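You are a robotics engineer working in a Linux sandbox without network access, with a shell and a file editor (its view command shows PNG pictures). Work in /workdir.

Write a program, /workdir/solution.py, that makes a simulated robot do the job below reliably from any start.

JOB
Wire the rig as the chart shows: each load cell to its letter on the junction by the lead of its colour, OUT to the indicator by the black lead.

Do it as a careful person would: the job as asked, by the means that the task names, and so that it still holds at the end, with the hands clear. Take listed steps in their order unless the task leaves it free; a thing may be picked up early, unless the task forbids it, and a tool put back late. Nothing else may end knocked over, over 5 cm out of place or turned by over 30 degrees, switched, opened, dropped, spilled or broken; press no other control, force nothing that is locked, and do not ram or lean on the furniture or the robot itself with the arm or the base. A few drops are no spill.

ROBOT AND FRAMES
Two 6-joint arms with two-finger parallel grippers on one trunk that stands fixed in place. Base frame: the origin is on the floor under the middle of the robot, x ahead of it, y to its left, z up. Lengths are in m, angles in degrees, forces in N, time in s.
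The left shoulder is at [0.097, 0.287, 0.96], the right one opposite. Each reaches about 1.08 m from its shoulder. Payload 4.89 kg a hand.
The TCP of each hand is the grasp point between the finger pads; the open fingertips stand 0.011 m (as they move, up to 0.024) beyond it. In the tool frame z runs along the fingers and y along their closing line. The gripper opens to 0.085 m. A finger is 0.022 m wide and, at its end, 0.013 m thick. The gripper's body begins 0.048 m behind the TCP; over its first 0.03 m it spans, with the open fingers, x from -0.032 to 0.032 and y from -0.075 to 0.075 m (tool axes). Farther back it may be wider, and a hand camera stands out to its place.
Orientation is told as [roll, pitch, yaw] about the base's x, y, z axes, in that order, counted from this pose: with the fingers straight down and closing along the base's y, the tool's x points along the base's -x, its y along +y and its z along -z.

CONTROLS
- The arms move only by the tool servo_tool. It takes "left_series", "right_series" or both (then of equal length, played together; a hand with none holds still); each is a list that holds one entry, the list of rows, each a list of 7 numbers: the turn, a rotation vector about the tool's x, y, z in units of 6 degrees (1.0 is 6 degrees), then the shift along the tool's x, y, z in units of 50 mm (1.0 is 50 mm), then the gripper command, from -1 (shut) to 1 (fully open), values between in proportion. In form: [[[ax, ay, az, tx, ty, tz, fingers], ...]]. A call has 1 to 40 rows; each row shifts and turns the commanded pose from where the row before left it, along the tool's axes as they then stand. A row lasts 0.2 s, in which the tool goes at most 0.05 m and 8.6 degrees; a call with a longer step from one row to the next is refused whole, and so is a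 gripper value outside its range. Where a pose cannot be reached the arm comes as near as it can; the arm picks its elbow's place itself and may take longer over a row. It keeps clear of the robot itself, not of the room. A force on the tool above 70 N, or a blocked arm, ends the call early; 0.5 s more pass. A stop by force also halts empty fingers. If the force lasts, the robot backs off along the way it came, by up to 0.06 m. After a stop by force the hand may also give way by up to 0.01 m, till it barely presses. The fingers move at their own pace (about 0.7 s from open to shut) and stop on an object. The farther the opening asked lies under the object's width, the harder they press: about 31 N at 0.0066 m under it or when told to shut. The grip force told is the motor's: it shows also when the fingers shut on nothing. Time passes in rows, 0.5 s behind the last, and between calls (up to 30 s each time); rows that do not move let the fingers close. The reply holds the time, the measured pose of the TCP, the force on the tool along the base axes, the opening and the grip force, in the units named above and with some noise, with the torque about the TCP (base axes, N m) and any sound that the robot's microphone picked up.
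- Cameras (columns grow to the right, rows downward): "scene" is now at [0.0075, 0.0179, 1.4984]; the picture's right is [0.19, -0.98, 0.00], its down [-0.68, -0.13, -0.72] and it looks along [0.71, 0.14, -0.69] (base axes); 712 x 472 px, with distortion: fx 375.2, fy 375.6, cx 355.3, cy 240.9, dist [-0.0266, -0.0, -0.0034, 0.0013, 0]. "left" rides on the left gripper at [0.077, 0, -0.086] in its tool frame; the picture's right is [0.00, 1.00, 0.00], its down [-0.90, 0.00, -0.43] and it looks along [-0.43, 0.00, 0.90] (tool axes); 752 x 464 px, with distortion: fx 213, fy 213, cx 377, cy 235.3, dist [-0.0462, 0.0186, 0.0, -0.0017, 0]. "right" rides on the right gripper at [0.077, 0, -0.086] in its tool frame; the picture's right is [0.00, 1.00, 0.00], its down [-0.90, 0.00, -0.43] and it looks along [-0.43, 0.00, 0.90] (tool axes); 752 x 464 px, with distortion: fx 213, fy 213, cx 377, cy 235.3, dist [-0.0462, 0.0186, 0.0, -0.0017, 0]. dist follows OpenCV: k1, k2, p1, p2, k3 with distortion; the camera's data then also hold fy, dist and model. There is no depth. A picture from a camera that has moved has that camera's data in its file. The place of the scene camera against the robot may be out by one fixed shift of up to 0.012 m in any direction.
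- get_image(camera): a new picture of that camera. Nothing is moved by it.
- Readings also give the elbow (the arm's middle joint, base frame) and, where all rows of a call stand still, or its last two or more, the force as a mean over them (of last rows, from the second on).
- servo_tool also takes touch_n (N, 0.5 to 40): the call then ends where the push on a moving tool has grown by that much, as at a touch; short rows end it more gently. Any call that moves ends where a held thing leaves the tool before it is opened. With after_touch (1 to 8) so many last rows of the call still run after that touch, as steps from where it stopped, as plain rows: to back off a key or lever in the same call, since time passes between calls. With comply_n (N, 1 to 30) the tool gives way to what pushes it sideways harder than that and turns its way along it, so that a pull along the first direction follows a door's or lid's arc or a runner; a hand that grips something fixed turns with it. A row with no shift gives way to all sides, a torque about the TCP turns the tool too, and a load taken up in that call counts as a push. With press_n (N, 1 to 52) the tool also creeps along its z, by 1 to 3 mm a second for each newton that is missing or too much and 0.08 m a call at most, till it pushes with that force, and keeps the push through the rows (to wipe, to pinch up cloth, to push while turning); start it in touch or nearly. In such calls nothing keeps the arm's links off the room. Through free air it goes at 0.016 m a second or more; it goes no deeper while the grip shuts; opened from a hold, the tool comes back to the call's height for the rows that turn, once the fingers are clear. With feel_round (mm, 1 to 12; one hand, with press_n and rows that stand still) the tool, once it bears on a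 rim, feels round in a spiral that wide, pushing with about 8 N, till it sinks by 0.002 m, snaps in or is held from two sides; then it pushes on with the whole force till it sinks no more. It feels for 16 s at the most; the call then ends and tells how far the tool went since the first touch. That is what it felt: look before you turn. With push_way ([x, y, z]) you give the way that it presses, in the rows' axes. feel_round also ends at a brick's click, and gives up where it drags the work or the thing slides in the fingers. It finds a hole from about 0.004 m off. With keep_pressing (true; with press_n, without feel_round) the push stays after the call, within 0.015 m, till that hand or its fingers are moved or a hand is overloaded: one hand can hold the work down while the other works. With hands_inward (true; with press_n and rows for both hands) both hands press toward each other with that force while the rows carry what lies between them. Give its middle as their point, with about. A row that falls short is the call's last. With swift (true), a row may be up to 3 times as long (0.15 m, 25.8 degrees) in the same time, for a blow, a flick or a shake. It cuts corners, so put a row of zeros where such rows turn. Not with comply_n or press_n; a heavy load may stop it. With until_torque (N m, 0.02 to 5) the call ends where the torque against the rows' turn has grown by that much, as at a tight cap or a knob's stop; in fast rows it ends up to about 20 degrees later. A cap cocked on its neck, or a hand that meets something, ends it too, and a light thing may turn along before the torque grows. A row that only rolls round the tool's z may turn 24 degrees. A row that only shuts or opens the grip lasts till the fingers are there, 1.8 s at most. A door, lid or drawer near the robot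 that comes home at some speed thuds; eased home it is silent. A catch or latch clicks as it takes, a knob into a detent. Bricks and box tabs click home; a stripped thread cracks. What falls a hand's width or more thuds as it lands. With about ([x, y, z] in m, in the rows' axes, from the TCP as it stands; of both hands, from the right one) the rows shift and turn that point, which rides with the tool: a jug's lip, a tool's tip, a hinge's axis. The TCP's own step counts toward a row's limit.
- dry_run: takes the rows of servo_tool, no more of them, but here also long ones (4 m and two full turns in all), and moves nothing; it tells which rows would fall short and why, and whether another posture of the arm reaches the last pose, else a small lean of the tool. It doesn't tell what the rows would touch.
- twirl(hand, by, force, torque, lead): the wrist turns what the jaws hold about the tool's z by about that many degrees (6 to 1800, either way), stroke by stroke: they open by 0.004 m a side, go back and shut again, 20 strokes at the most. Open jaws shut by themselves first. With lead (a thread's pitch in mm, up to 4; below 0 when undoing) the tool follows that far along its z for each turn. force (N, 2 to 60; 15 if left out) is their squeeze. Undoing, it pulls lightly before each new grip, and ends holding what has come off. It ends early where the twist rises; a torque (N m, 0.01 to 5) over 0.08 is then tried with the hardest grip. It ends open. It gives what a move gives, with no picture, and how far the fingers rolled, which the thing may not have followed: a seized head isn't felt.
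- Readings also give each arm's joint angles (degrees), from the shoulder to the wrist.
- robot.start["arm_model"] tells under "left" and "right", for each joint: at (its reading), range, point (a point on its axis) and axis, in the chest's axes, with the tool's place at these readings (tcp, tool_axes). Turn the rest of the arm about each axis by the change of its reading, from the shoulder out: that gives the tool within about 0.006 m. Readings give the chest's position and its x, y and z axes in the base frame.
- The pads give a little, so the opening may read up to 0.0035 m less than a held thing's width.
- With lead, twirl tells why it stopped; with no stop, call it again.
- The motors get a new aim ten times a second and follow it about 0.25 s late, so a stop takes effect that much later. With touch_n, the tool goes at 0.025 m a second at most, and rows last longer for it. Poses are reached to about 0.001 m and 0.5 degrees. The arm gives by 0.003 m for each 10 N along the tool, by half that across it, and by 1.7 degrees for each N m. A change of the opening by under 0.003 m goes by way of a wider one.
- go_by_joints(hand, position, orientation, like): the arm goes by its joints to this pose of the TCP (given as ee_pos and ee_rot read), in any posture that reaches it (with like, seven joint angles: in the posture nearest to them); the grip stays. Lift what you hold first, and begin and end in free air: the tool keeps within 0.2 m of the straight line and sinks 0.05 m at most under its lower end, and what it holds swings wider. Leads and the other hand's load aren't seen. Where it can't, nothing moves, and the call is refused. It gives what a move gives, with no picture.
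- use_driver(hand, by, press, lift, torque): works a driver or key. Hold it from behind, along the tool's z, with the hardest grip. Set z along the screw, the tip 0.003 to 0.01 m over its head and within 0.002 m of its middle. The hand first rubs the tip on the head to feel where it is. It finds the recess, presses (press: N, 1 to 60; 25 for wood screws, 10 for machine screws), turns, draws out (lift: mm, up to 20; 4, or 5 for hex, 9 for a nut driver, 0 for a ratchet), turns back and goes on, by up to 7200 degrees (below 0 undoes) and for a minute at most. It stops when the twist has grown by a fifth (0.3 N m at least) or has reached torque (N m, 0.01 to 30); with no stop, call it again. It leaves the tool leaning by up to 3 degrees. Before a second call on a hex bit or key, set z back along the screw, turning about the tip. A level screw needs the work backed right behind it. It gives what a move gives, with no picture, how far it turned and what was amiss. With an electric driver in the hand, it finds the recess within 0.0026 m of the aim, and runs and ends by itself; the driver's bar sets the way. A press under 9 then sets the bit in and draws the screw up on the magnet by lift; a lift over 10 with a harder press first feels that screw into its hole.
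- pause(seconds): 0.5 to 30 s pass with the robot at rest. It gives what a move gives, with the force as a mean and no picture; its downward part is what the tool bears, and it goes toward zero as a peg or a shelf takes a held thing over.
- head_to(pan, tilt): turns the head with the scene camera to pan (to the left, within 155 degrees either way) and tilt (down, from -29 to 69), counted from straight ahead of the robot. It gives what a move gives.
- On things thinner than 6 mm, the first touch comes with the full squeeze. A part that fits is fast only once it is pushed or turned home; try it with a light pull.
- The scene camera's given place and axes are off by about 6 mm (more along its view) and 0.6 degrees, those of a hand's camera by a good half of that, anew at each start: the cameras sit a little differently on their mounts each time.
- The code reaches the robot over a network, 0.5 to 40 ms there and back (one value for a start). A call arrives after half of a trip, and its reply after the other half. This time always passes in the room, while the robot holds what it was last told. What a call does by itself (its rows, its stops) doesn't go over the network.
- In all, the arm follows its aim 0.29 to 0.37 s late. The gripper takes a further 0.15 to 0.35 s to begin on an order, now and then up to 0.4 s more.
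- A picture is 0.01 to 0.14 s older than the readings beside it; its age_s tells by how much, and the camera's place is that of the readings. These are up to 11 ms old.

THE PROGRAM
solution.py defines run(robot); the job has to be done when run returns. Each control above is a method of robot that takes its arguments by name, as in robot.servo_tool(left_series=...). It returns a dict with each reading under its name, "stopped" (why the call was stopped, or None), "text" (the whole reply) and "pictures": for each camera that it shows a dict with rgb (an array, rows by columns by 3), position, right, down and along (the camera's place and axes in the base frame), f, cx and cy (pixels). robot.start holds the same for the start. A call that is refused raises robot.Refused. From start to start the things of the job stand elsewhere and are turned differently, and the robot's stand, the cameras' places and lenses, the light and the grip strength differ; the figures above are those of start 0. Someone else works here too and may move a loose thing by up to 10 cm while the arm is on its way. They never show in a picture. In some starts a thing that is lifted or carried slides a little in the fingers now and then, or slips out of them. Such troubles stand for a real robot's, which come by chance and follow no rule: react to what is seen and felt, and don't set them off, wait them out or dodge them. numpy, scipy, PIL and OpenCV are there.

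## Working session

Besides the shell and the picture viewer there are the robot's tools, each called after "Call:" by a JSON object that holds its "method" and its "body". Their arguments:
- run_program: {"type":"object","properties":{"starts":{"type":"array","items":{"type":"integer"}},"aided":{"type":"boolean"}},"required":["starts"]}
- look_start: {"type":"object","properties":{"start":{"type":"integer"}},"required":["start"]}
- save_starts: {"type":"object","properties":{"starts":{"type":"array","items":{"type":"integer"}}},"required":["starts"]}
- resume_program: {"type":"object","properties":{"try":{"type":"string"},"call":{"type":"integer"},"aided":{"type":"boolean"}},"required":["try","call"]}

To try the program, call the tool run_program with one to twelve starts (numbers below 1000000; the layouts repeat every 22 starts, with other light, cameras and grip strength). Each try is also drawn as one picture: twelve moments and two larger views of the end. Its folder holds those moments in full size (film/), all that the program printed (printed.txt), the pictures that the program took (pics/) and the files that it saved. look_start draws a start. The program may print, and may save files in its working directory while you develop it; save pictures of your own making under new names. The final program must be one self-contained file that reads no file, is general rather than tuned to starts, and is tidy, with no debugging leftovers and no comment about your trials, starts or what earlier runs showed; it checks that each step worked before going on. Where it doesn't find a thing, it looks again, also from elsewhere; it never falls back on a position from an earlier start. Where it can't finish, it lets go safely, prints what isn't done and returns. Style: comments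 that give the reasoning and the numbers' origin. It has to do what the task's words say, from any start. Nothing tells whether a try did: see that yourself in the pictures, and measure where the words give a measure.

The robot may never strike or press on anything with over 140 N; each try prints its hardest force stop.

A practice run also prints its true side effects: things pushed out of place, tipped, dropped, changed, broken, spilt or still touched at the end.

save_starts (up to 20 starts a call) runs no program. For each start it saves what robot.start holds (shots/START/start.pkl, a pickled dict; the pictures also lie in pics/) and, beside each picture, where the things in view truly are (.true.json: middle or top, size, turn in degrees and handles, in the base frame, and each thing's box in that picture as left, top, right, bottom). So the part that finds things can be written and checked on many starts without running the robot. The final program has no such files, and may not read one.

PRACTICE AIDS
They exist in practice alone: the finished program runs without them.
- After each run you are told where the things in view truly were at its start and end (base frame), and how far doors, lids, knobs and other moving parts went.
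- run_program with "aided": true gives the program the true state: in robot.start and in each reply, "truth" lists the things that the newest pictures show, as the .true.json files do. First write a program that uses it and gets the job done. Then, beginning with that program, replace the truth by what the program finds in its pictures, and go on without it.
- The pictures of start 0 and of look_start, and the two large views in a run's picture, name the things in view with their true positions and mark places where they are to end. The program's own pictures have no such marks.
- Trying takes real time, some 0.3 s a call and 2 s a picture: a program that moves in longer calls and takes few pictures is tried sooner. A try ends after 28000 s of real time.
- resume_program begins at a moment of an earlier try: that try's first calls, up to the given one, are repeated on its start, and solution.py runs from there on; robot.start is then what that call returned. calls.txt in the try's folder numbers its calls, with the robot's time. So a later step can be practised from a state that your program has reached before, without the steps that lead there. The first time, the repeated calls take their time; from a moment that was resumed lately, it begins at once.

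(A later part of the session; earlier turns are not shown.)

Call:
{"method": "run_program", "body": {"starts": [254,255,256,257,258,259,260,261,262,263,270,274]}}

```text
start 254: the program ran to its end; ended at 779 s after 429 calls; force stops 0; side effects: none; picture: runs/024_start254/film.png
truly, at the start (base frame, m): red lead middle [0.746, 0.304, 0.743]; red plug middle [0.712, 0.418, 0.748], turned 22.0 degrees; red plug middle [0.76, 0.436, 0.748], turned 21.0 degrees; black lead middle [0.783, 0.165, 0.743]; black plug middle [0.779, 0.289, 0.748], turned -10.0 degrees; black plug middle [0.83, 0.279, 0.748], turned -10.0 degrees; yellow lead middle [0.765, -0.136, 0.744]; yellow plug middle [0.681, -0.026, 0.748], turned -158.0 degrees; yellow plug middle [0.728, -0.002, 0.748], turned 27.0 degrees; green lead middle [0.741, -0.183, 0.745]; green plug middle [0.801, -0.065, 0.748], turned -32.0 degrees; green plug middle [0.84, -0.092, 0.748], turned -42.0 degrees; yellow duster middle [0.765, -0.547, 0.765]
truly, at the end (base frame, m): red lead middle [0.764, 0.151, 0.761]; red plug middle [0.88, 0.23, 0.78], turned -90.0 degrees; red plug middle [0.88, 0.043, 0.78], turned -95.0 degrees; black lead middle [0.766, -0.058, 0.772]; black plug middle [0.88, -0.105, 0.78], turned -143.0 degrees; black plug middle [0.88, -0.001, 0.779], turned 89.0 degrees; yellow lead middle [0.786, 0.251, 0.755]; yellow plug middle [0.88, 0.131, 0.78], turned -130.0 degrees; yellow plug middle [0.88, 0.4, 0.779], turned 86.0 degrees; green lead middle [0.764, 0.2, 0.761]; green plug middle [0.879, 0.087, 0.781], turned -91.0 degrees; green plug middle [0.88, 0.315, 0.78], turned 92.0 degrees; yellow duster middle [0.765, -0.547, 0.765]
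All eight plugs are seen to be home.

start 255: the program ran to its end; ended at 670 s after 373 calls; force stops 0; side effects: none; picture: runs/024_start255/film.png
truly, at the start (base frame, m): red lead middle [0.806, 0.403, 0.743]; red plug middle [0.79, 0.504, 0.748], turned 31.0 degrees; red plug middle [0.834, 0.531, 0.748], turned 31.0 degrees; black lead middle [0.87, 0.311, 0.743]; black plug middle [0.837, 0.415, 0.748], turned 26.0 degrees; black plug middle [0.883, 0.438, 0.748], turned 26.0 degrees; yellow lead middle [0.709, -0.023, 0.743]; yellow plug middle [0.673, 0.111, 0.748], turned 4.0 degrees; yellow plug middle [0.725, 0.115, 0.748], turned 5.0 degrees; green lead middle [0.85, -0.064, 0.743]; green plug middle [0.784, 0.045, 0.748], turned -149.0 degrees; green plug middle [0.828, 0.072, 0.748], turned 31.0 degrees
truly, at the end (base frame, m): red lead middle [0.771, 0.214, 0.76]; red plug middle [0.88, 0.28, 0.78], turned 92.0 degrees; red plug middle [0.88, 0.093, 0.78], turned 120.0 degrees; black lead middle [0.771, 0.03, 0.759]; black plug middle [0.88, 0.049, 0.78], turned 83.0 degrees; black plug middle [0.88, -0.055, 0.78], turned 114.0 degrees; yellow lead middle [0.769, 0.308, 0.762]; yellow plug middle [0.88, 0.181, 0.78], turned -90.0 degrees; yellow plug middle [0.88, 0.45, 0.78], turned -84.0 degrees; green lead middle [0.763, 0.264, 0.76]; green plug middle [0.88, 0.365, 0.78], turned 48.0 degrees; green plug middle [0.88, 0.137, 0.78], turned 77.0 degrees; knurled weight top middle [0.3, 0.785, 0.768], turned 90.0 degrees; yellow duster middle [0.765, -0.497, 0.765]
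All eight plugs are seen to be home.

start 256: the program ran to its end; ended at 645 s after 365 calls; force stops 0; side effects: none; picture: runs/024_start256/film.png
truly, at the start (base frame, m): red lead middle [0.713, 0.271, 0.743]; red plug middle [0.667, 0.391, 0.748], turned 10.0 degrees; red plug middle [0.718, 0.4, 0.748], turned 10.0 degrees; black lead middle [0.87, 0.383, 0.743]; black plug middle [0.833, 0.48, 0.748], turned 36.0 degrees; black plug middle [0.875, 0.511, 0.748], turned 35.0 degrees; yellow lead middle [0.665, -0.038, 0.743]; yellow plug middle [0.695, 0.102, 0.748], turned -36.0 degrees; yellow plug middle [0.738, 0.071, 0.748], turned -36.0 degrees; green lead middle [0.797, -0.036, 0.743]; green plug middle [0.788, 0.097, 0.748], turned 172.0 degrees; green plug middle [0.839, 0.091, 0.748], turned -7.0 degrees
truly, at the end (base frame, m): red lead middle [0.762, 0.237, 0.76]; red plug middle [0.88, 0.33, 0.78], turned 93.0 degrees; red plug middle [0.88, 0.143, 0.78], turned 87.0 degrees; black lead middle [0.773, 0.086, 0.759]; black plug middle [0.88, 0.099, 0.78], turned 90.0 degrees; black plug middle [0.88, -0.005, 0.78], turned -82.0 degrees; yellow lead middle [0.764, 0.358, 0.758]; yellow plug middle [0.88, 0.5, 0.78], turned 1.0 degrees; yellow plug middle [0.88, 0.231, 0.78], turned 87.0 degrees; green lead middle [0.762, 0.302, 0.759]; green plug middle [0.88, 0.415, 0.78], turned 89.0 degrees; green plug middle [0.88, 0.187, 0.78], turned -96.0 degrees; knurled weight top middle [0.3, 0.835, 0.768], turned 90.0 degrees; yellow duster middle [0.765, -0.447, 0.765]
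All eight plugs are seen to be home.

start 257: the program ran to its end; ended at 710 s after 396 calls; force stops 0; side effects: none; picture: runs/024_start257/film.png
truly, at the start (base frame, m): red lead middle [0.702, 0.236, 0.743]; red plug middle [0.66, 0.353, 0.748], turned 16.0 degrees; red plug middle [0.709, 0.367, 0.748], turned 16.0 degrees; black lead middle [0.823, 0.247, 0.743]; black plug middle [0.775, 0.361, 0.748], turned 11.0 degrees; black plug middle [0.826, 0.371, 0.748], turned 11.0 degrees; yellow lead middle [0.778, -0.12, 0.743]; yellow plug middle [0.692, -0.011, 0.748], turned 27.0 degrees; yellow plug middle [0.739, 0.013, 0.748], turned 28.0 degrees; green lead middle [0.767, 0.025, 0.744]; green plug middle [0.74, 0.153, 0.748], turned -179.0 degrees; green plug middle [0.792, 0.155, 0.748], turned 6.0 degrees
truly, at the end (base frame, m): red lead middle [0.763, 0.194, 0.761]; red plug middle [0.88, 0.28, 0.78], turned -90.0 degrees; red plug middle [0.88, 0.093, 0.78], turned 95.0 degrees; black lead middle [0.762, 0.0, 0.76]; black plug middle [0.88, 0.049, 0.78], turned -89.0 degrees; black plug middle [0.88, -0.055, 0.78], turned 93.0 degrees; yellow lead middle [0.762, 0.316, 0.757]; yellow plug middle [0.879, 0.45, 0.779], turned 83.0 degrees; yellow plug middle [0.88, 0.181, 0.78], turned 92.0 degrees; green lead middle [0.761, 0.254, 0.757]; green plug middle [0.88, 0.365, 0.78], turned 88.0 degrees; green plug middle [0.88, 0.137, 0.78], turned 89.0 degrees; yellow duster middle [0.765, -0.497, 0.765]
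All eight plugs are seen to be home.

start 258: the program ran to its end; ended at 640 s after 367 calls; force stops 0; side effects: none; picture: runs/024_start258/film.png
truly, at the start (base frame, m): red lead middle [0.772, 0.369, 0.745]; red plug middle [0.775, 0.492, 0.748], turned -8.0 degrees; red plug middle [0.827, 0.485, 0.748], turned -8.0 degrees; black lead middle [0.72, 0.294, 0.743]; black plug middle [0.753, 0.413, 0.748], turned -27.0 degrees; black plug middle [0.799, 0.389, 0.748], turned -27.0 degrees; yellow lead middle [0.713, -0.04, 0.744]; yellow plug middle [0.676, 0.092, 0.748], turned 7.0 degrees; yellow plug middle [0.725, 0.1, 0.748], turned 1.0 degrees; green lead middle [0.76, -0.05, 0.745]; green plug middle [0.799, 0.08, 0.747], turned 154.0 degrees; green plug middle [0.844, 0.052, 0.747], turned 157.0 degrees
truly, at the end (base frame, m): red lead middle [0.766, 0.208, 0.762]; red plug middle [0.88, 0.28, 0.78], turned -162.0 degrees; red plug middle [0.88, 0.093, 0.78], turned 93.0 degrees; black lead middle [0.762, 0.001, 0.76]; black plug middle [0.88, 0.049, 0.78], turned 78.0 degrees; black plug middle [0.88, -0.055, 0.78], turned 94.0 degrees; yellow lead middle [0.765, 0.31, 0.762]; yellow plug middle [0.88, 0.181, 0.78], turned -91.0 degrees; yellow plug middle [0.879, 0.45, 0.78], turned -87.0 degrees; green lead middle [0.766, 0.245, 0.763]; green plug middle [0.88, 0.365, 0.78], turned -98.0 degrees; green plug middle [0.88, 0.137, 0.78], turned 90.0 degrees; knurled weight top middle [0.3, 0.785, 0.768], turned 90.0 degrees; yellow duster middle [0.765, -0.497, 0.765]
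All eight plugs are seen to be home.

start 259: the program ran to its end; ended at 753 s after 428 calls; force stops 0; side effects: none; picture: runs/024_start259/film.png
truly, at the start (base frame, m): red lead middle [0.79, 0.417, 0.743]; red plug middle [0.79, 0.546, 0.748], turned -12.0 degrees; red plug middle [0.841, 0.535, 0.748], turned -12.0 degrees; black lead middle [0.788, 0.255, 0.743]; black plug middle [0.774, 0.35, 0.748], turned -18.0 degrees; black plug middle [0.824, 0.334, 0.748], turned -18.0 degrees; yellow lead middle [0.753, 0.007, 0.743]; yellow plug middle [0.672, 0.12, 0.748], turned 25.0 degrees; yellow plug middle [0.719, 0.142, 0.748], turned 25.0 degrees; green lead middle [0.854, 0.084, 0.743]; green plug middle [0.794, 0.192, 0.748], turned -148.0 degrees; green plug middle [0.838, 0.22, 0.748], turned 34.0 degrees
truly, at the end (base frame, m): red lead middle [0.762, 0.238, 0.76]; red plug middle [0.88, 0.33, 0.78], turned 89.0 degrees; red plug middle [0.879, 0.143, 0.779], turned 84.0 degrees; black lead middle [0.793, 0.025, 0.758]; black plug middle [0.879, 0.099, 0.779], turned -85.0 degrees; black plug middle [0.88, -0.005, 0.78], turned 89.0 degrees; yellow lead middle [0.762, 0.362, 0.76]; yellow plug middle [0.88, 0.5, 0.78], turned -41.0 degrees; yellow plug middle [0.88, 0.231, 0.78], turned -135.0 degrees; green lead middle [0.79, 0.312, 0.774]; green plug middle [0.88, 0.187, 0.78], turned -90.0 degrees; green plug middle [0.88, 0.415, 0.78], turned 88.0 degrees; knurled weight top middle [0.3, 0.835, 0.768], turned 90.0 degrees; yellow duster middle [0.765, -0.447, 0.765]
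The black lead: the plug did not go in; looking again.
All eight plugs are seen to be home.

start 260: the program ran to its end; ended at 656 s after 364 calls; force stops 0; side effects: none; picture: runs/024_start260/film.png
truly, at the start (base frame, m): red lead middle [0.785, 0.374, 0.744]; red plug middle [0.716, 0.48, 0.748], turned -160.0 degrees; red plug middle [0.762, 0.504, 0.748], turned -159.0 degrees; black lead middle [0.816, 0.316, 0.743]; black plug middle [0.804, 0.438, 0.748], turned -3.0 degrees; black plug middle [0.856, 0.434, 0.748], turned -4.0 degrees; yellow lead middle [0.697, -0.158, 0.743]; yellow plug middle [0.676, -0.021, 0.748], turned -2.0 degrees; yellow plug middle [0.728, -0.023, 0.748], turned -2.0 degrees; green lead middle [0.819, -0.035, 0.743]; green plug middle [0.752, 0.08, 0.748], turned -161.0 degrees; green plug middle [0.801, 0.097, 0.748], turned 20.0 degrees
truly, at the end (base frame, m): red lead middle [0.763, 0.199, 0.762]; red plug middle [0.88, 0.28, 0.78], turned -51.0 degrees; red plug middle [0.88, 0.093, 0.78], turned 94.0 degrees; black lead middle [0.762, 0.001, 0.759]; black plug middle [0.88, 0.049, 0.78], turned -90.0 degrees; black plug middle [0.88, -0.055, 0.78], turned 88.0 degrees; yellow lead middle [0.762, 0.316, 0.758]; yellow plug middle [0.88, 0.45, 0.78], turned -88.0 degrees; yellow plug middle [0.88, 0.181, 0.78], turned -88.0 degrees; green lead middle [0.77, 0.241, 0.763]; green plug middle [0.88, 0.137, 0.78], turned -90.0 degrees; green plug middle [0.88, 0.365, 0.78], turned 89.0 degrees; yellow duster middle [0.765, -0.497, 0.765]
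All eight plugs are seen to be home.

start 261: the program ran to its end; ended at 736 s after 415 calls; force stops 0; side effects: none; picture: runs/024_start261/film.png
truly, at the start (base frame, m): red lead middle [0.645, 0.343, 0.743]; red plug middle [0.654, 0.472, 0.748], turned -16.0 degrees; red plug middle [0.704, 0.458, 0.748], turned -16.0 degrees; black lead middle [0.724, 0.25, 0.743]; black plug middle [0.772, 0.364, 0.748], turned -35.0 degrees; black plug middle [0.815, 0.334, 0.748], turned -35.0 degrees; yellow lead middle [0.752, -0.041, 0.744]; yellow plug middle [0.681, 0.077, 0.748], turned -158.0 degrees; yellow plug middle [0.729, 0.097, 0.748], turned -158.0 degrees; green lead middle [0.802, -0.127, 0.744]; green plug middle [0.831, 0.002, 0.748], turned -169.0 degrees; green plug middle [0.88, -0.017, 0.748], turned 156.0 degrees
truly, at the end (base frame, m): red lead middle [0.762, 0.189, 0.761]; red plug middle [0.88, 0.28, 0.78], turned 87.0 degrees; red plug middle [0.88, 0.093, 0.78], turned 90.0 degrees; black lead middle [0.762, -0.001, 0.759]; black plug middle [0.88, 0.049, 0.78], turned -68.0 degrees; black plug middle [0.88, -0.055, 0.78], turned 87.0 degrees; yellow lead middle [0.762, 0.307, 0.761]; yellow plug middle [0.88, 0.45, 0.78], turned -90.0 degrees; yellow plug middle [0.88, 0.181, 0.78], turned 89.0 degrees; green lead middle [0.763, 0.249, 0.765]; green plug middle [0.879, 0.137, 0.781], turned -93.0 degrees; green plug middle [0.88, 0.365, 0.78], turned -92.0 degrees; yellow duster middle [0.765, -0.497, 0.765]
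The yellow lead: the fingers did not close on the plug alone; looking again.
All eight plugs are seen to be home.

start 262: the program ran to its end; ended at 725 s after 413 calls; force stops 0; side effects: none; picture: runs/024_start262/film.png
truly, at the start (base frame, m): red lead middle [0.772, 0.398, 0.743]; red plug middle [0.763, 0.505, 0.748], turned 21.0 degrees; red plug middle [0.812, 0.523, 0.748], turned 21.0 degrees; black lead middle [0.818, 0.31, 0.743]; black plug middle [0.799, 0.432, 0.748], turned -3.0 degrees; black plug middle [0.851, 0.429, 0.748], turned -3.0 degrees; yellow lead middle [0.819, -0.118, 0.743]; yellow plug middle [0.796, 0.019, 0.748], turned -172.0 degrees; yellow plug middle [0.847, 0.018, 0.748], turned -1.0 degrees; green lead middle [0.795, 0.033, 0.743]; green plug middle [0.818, 0.164, 0.748], turned 157.0 degrees; green plug middle [0.866, 0.146, 0.748], turned 158.0 degrees
truly, at the end (base frame, m): red lead middle [0.771, 0.211, 0.762]; red plug middle [0.88, 0.28, 0.78], turned -105.0 degrees; red plug middle [0.88, 0.093, 0.78], turned 90.0 degrees; black lead middle [0.762, 0.001, 0.76]; black plug middle [0.88, 0.049, 0.78], turned -53.0 degrees; black plug middle [0.88, -0.055, 0.78], turned 89.0 degrees; yellow lead middle [0.762, 0.316, 0.758]; yellow plug middle [0.88, 0.45, 0.78], turned 88.0 degrees; yellow plug middle [0.88, 0.181, 0.78], turned 106.0 degrees; green lead middle [0.765, 0.253, 0.757]; green plug middle [0.88, 0.137, 0.78], turned -79.0 degrees; green plug middle [0.88, 0.365, 0.78], turned 90.0 degrees; yellow duster middle [0.765, -0.497, 0.765]
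The green lead: something is in the fingers' way; looking again.
All eight plugs are seen to be home.

start 263: the program ran to its end; ended at 648 s after 364 calls; force stops 0; side effects: none; picture: runs/024_start263/film.png
truly, at the start (base frame, m): red lead middle [0.689, 0.365, 0.743]; red plug middle [0.653, 0.488, 0.748], turned 5.0 degrees; red plug middle [0.704, 0.493, 0.748], turned 5.0 degrees; black lead middle [0.831, 0.225, 0.743]; black plug middle [0.79, 0.343, 0.748], turned 7.0 degrees; black plug middle [0.842, 0.349, 0.748], turned 7.0 degrees; yellow lead middle [0.715, -0.044, 0.743]; yellow plug middle [0.67, 0.087, 0.748], turned 8.0 degrees; yellow plug middle [0.721, 0.095, 0.748], turned -172.0 degrees; green lead middle [0.801, -0.018, 0.743]; green plug middle [0.814, 0.115, 0.748], turned -16.0 degrees; green plug middle [0.864, 0.1, 0.748], turned -17.0 degrees; yellow duster middle [0.765, -0.447, 0.765]
truly, at the end (base frame, m): red lead middle [0.763, 0.236, 0.757]; red plug middle [0.88, 0.33, 0.78], turned 88.0 degrees; red plug middle [0.88, 0.143, 0.78], turned -87.0 degrees; black lead middle [0.762, 0.051, 0.76]; black plug middle [0.88, 0.099, 0.78], turned -92.0 degrees; black plug middle [0.88, -0.005, 0.78], turned 89.0 degrees; yellow lead middle [0.77, 0.357, 0.76]; yellow plug middle [0.88, 0.231, 0.78], turned 92.0 degrees; yellow plug middle [0.88, 0.5, 0.78], turned 86.0 degrees; green lead middle [0.762, 0.31, 0.758]; green plug middle [0.879, 0.415, 0.779], turned 84.0 degrees; green plug middle [0.88, 0.187, 0.78], turned -86.0 degrees; knurled weight top middle [0.3, 0.835, 0.768], turned 90.0 degrees; yellow duster middle [0.765, -0.447, 0.765]
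All eight plugs are seen to be home.

start 270: the program ran to its end; ended at 707 s after 409 calls; force stops 0; side effects: none; picture: runs/024_start270/film.png
truly, at the start (base frame, m): red lead middle [0.694, 0.249, 0.743]; red plug middle [0.674, 0.376, 0.748], turned -3.0 degrees; red plug middle [0.726, 0.373, 0.748], turned -3.0 degrees; black lead middle [0.761, 0.135, 0.743]; black plug middle [0.812, 0.248, 0.748], turned -37.0 degrees; black plug middle [0.854, 0.217, 0.748], turned -36.0 degrees; yellow lead middle [0.756, -0.149, 0.744]; yellow plug middle [0.659, -0.049, 0.748], turned 33.0 degrees; yellow plug middle [0.702, -0.021, 0.747], turned 33.0 degrees; green lead middle [0.842, -0.146, 0.764]; green plug middle [0.792, -0.054, 0.747], turned -163.0 degrees; green plug middle [0.838, -0.04, 0.748], turned 16.0 degrees; yellow duster middle [0.765, -0.547, 0.765]
truly, at the end (base frame, m): red lead middle [0.762, 0.142, 0.758]; red plug middle [0.879, 0.23, 0.779], turned 81.0 degrees; red plug middle [0.88, 0.043, 0.78], turned 93.0 degrees; black lead middle [0.762, -0.048, 0.759]; black plug middle [0.88, -0.001, 0.78], turned 86.0 degrees; black plug middle [0.88, -0.105, 0.78], turned 88.0 degrees; yellow lead middle [0.764, 0.261, 0.759]; yellow plug middle [0.88, 0.131, 0.78], turned -91.0 degrees; yellow plug middle [0.879, 0.4, 0.779], turned -82.0 degrees; green lead middle [0.781, 0.181, 0.762]; green plug middle [0.88, 0.087, 0.78], turned 90.0 degrees; green plug middle [0.88, 0.315, 0.78], turned -87.0 degrees; yellow duster middle [0.765, -0.547, 0.765]
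The green lead: the plug did not go in; looking again.
All eight plugs are seen to be home.

start 274: the program ran to its end; ended at 854 s after 470 calls; force stops 0; side effects: none; picture: runs/024_start274/film.png
truly, at the start (base frame, m): red lead middle [0.716, 0.262, 0.743]; red plug middle [0.665, 0.38, 0.748], turned 12.0 degrees; red plug middle [0.715, 0.391, 0.748], turned 12.0 degrees; black lead middle [0.841, 0.269, 0.743]; black plug middle [0.827, 0.392, 0.748], turned -5.0 degrees; black plug middle [0.878, 0.387, 0.748], turned -5.0 degrees; yellow lead middle [0.746, -0.07, 0.745]; yellow plug middle [0.677, 0.051, 0.748], turned 19.0 degrees; yellow plug middle [0.724, 0.066, 0.748], turned 17.0 degrees; green lead middle [0.778, -0.087, 0.744]; green plug middle [0.828, 0.037, 0.748], turned -32.0 degrees; green plug middle [0.872, 0.008, 0.748], turned -34.0 degrees
truly, at the end (base frame, m): red lead middle [0.763, 0.198, 0.761]; red plug middle [0.88, 0.28, 0.78], turned 88.0 degrees; red plug middle [0.88, 0.093, 0.78], turned 90.0 degrees; black lead middle [0.762, 0.001, 0.759]; black plug middle [0.88, 0.049, 0.78], turned 67.0 degrees; black plug middle [0.88, -0.055, 0.78], turned 88.0 degrees; yellow lead middle [0.775, 0.282, 0.765]; yellow plug middle [0.879, 0.449, 0.78], turned -80.0 degrees; yellow plug middle [0.88, 0.181, 0.78], turned 86.0 degrees; green lead middle [0.771, 0.245, 0.761]; green plug middle [0.88, 0.365, 0.78], turned -90.0 degrees; green plug middle [0.88, 0.137, 0.78], turned 90.0 degrees; yellow duster middle [0.765, -0.497, 0.765]
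The green lead: the plug did not go in; looking again.
All eight plugs are seen to be home.
```

View /workdir/runs/023_start252/film.png

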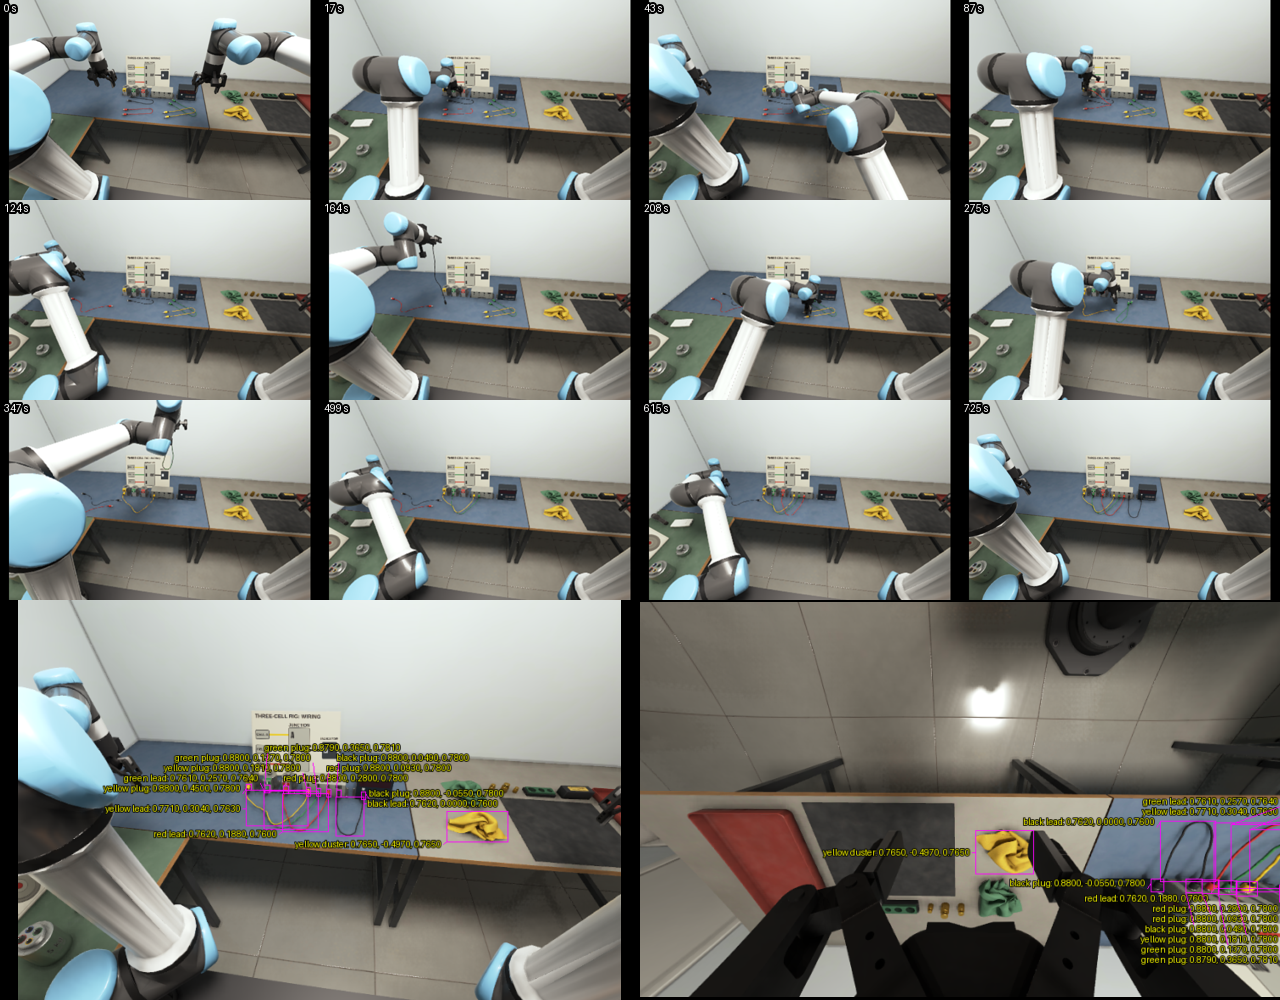

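```bash
cd /workdir; md5sum solution.py runs/02[34]_start*/solution.py | awk '{print $1}' | sort | uniq -c; sed -n '100,104p' runs/024_start254/calls.txt | cut -c1-260; grep -l -i -E "thud|snap|pop" runs/02[34]_start*/calls.txt | wc -l; for d in runs/02[34]_start*; do echo "$(basename $d) calls=$(wc -l < $d/calls.txt) snap=$(grep -c -i snap $d/calls.txt) pop=$(grep -c -i -w pop $d/calls.txt) thud=$(grep -c -i thud $d/calls.txt) | $(grep -v 'All eight' $d/printed.txt | tr '\n' ' ' | cut -c1-90)"; done; ls runs/024_start254
```

```text
     25 989fc3917f026904a3e966c15c97669e
100 185.1 s servo_tool
101 186.1 s pause
102 186.1 s get_image
103 188.3 s servo_tool
104 189.3 s pause
0
023_start242 calls=360 snap=0 pop=0 thud=0 | 
023_start243 calls=365 snap=0 pop=0 thud=0 | 
023_start244 calls=361 snap=0 pop=0 thud=0 | 
023_start245 calls=361 snap=0 pop=0 thud=0 | 
023_start246 calls=362 snap=0 pop=0 thud=0 | 
023_start247 calls=361 snap=0 pop=0 thud=0 | 
023_start248 calls=407 snap=0 pop=0 thud=0 | The green lead: the plug did not go in; looking again. 
023_start249 calls=365 snap=0 pop=0 thud=0 | 
023_start250 calls=364 snap=0 pop=0 thud=0 | 
023_start251 calls=369 snap=0 pop=0 thud=0 | 
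023_start252 calls=402 snap=0 pop=0 thud=0 | The green lead: the plug did not go in; looking again. 
023_start253 calls=382 snap=0 pop=0 thud=0 | The yellow lead: something is in the fingers' way; looking again. 
024_start254 calls=429 snap=0 pop=0 thud=0 | 
024_start255 calls=373 snap=0 pop=0 thud=0 | 
024_start256 calls=365 snap=0 pop=0 thud=0 | 
024_start257 calls=396 snap=0 pop=0 thud=0 | 
024_start258 calls=367 snap=0 pop=0 thud=0 | 
024_start259 calls=428 snap=0 pop=0 thud=0 | The black lead: the plug did not go in; looking again. 
024_start260 calls=364 snap=0 pop=0 thud=0 | 
024_start261 calls=415 snap=0 pop=0 thud=0 | The yellow lead: the fingers did not close on the plug alone; looking again. 
024_start262 calls=413 snap=0 pop=0 thud=0 | The green lead: something is in the fingers' way; looking again. 
024_start263 calls=364 snap=0 pop=0 thud=0 | 
024_start270 calls=409 snap=0 pop=0 thud=0 | The green lead: the plug did not go in; looking again. 
024_start274 calls=470 snap=0 pop=0 thud=0 | The green lead: the plug did not go in; looking again. 
calls.txt
film
film.png
pics
printed.txt
solution.py
```

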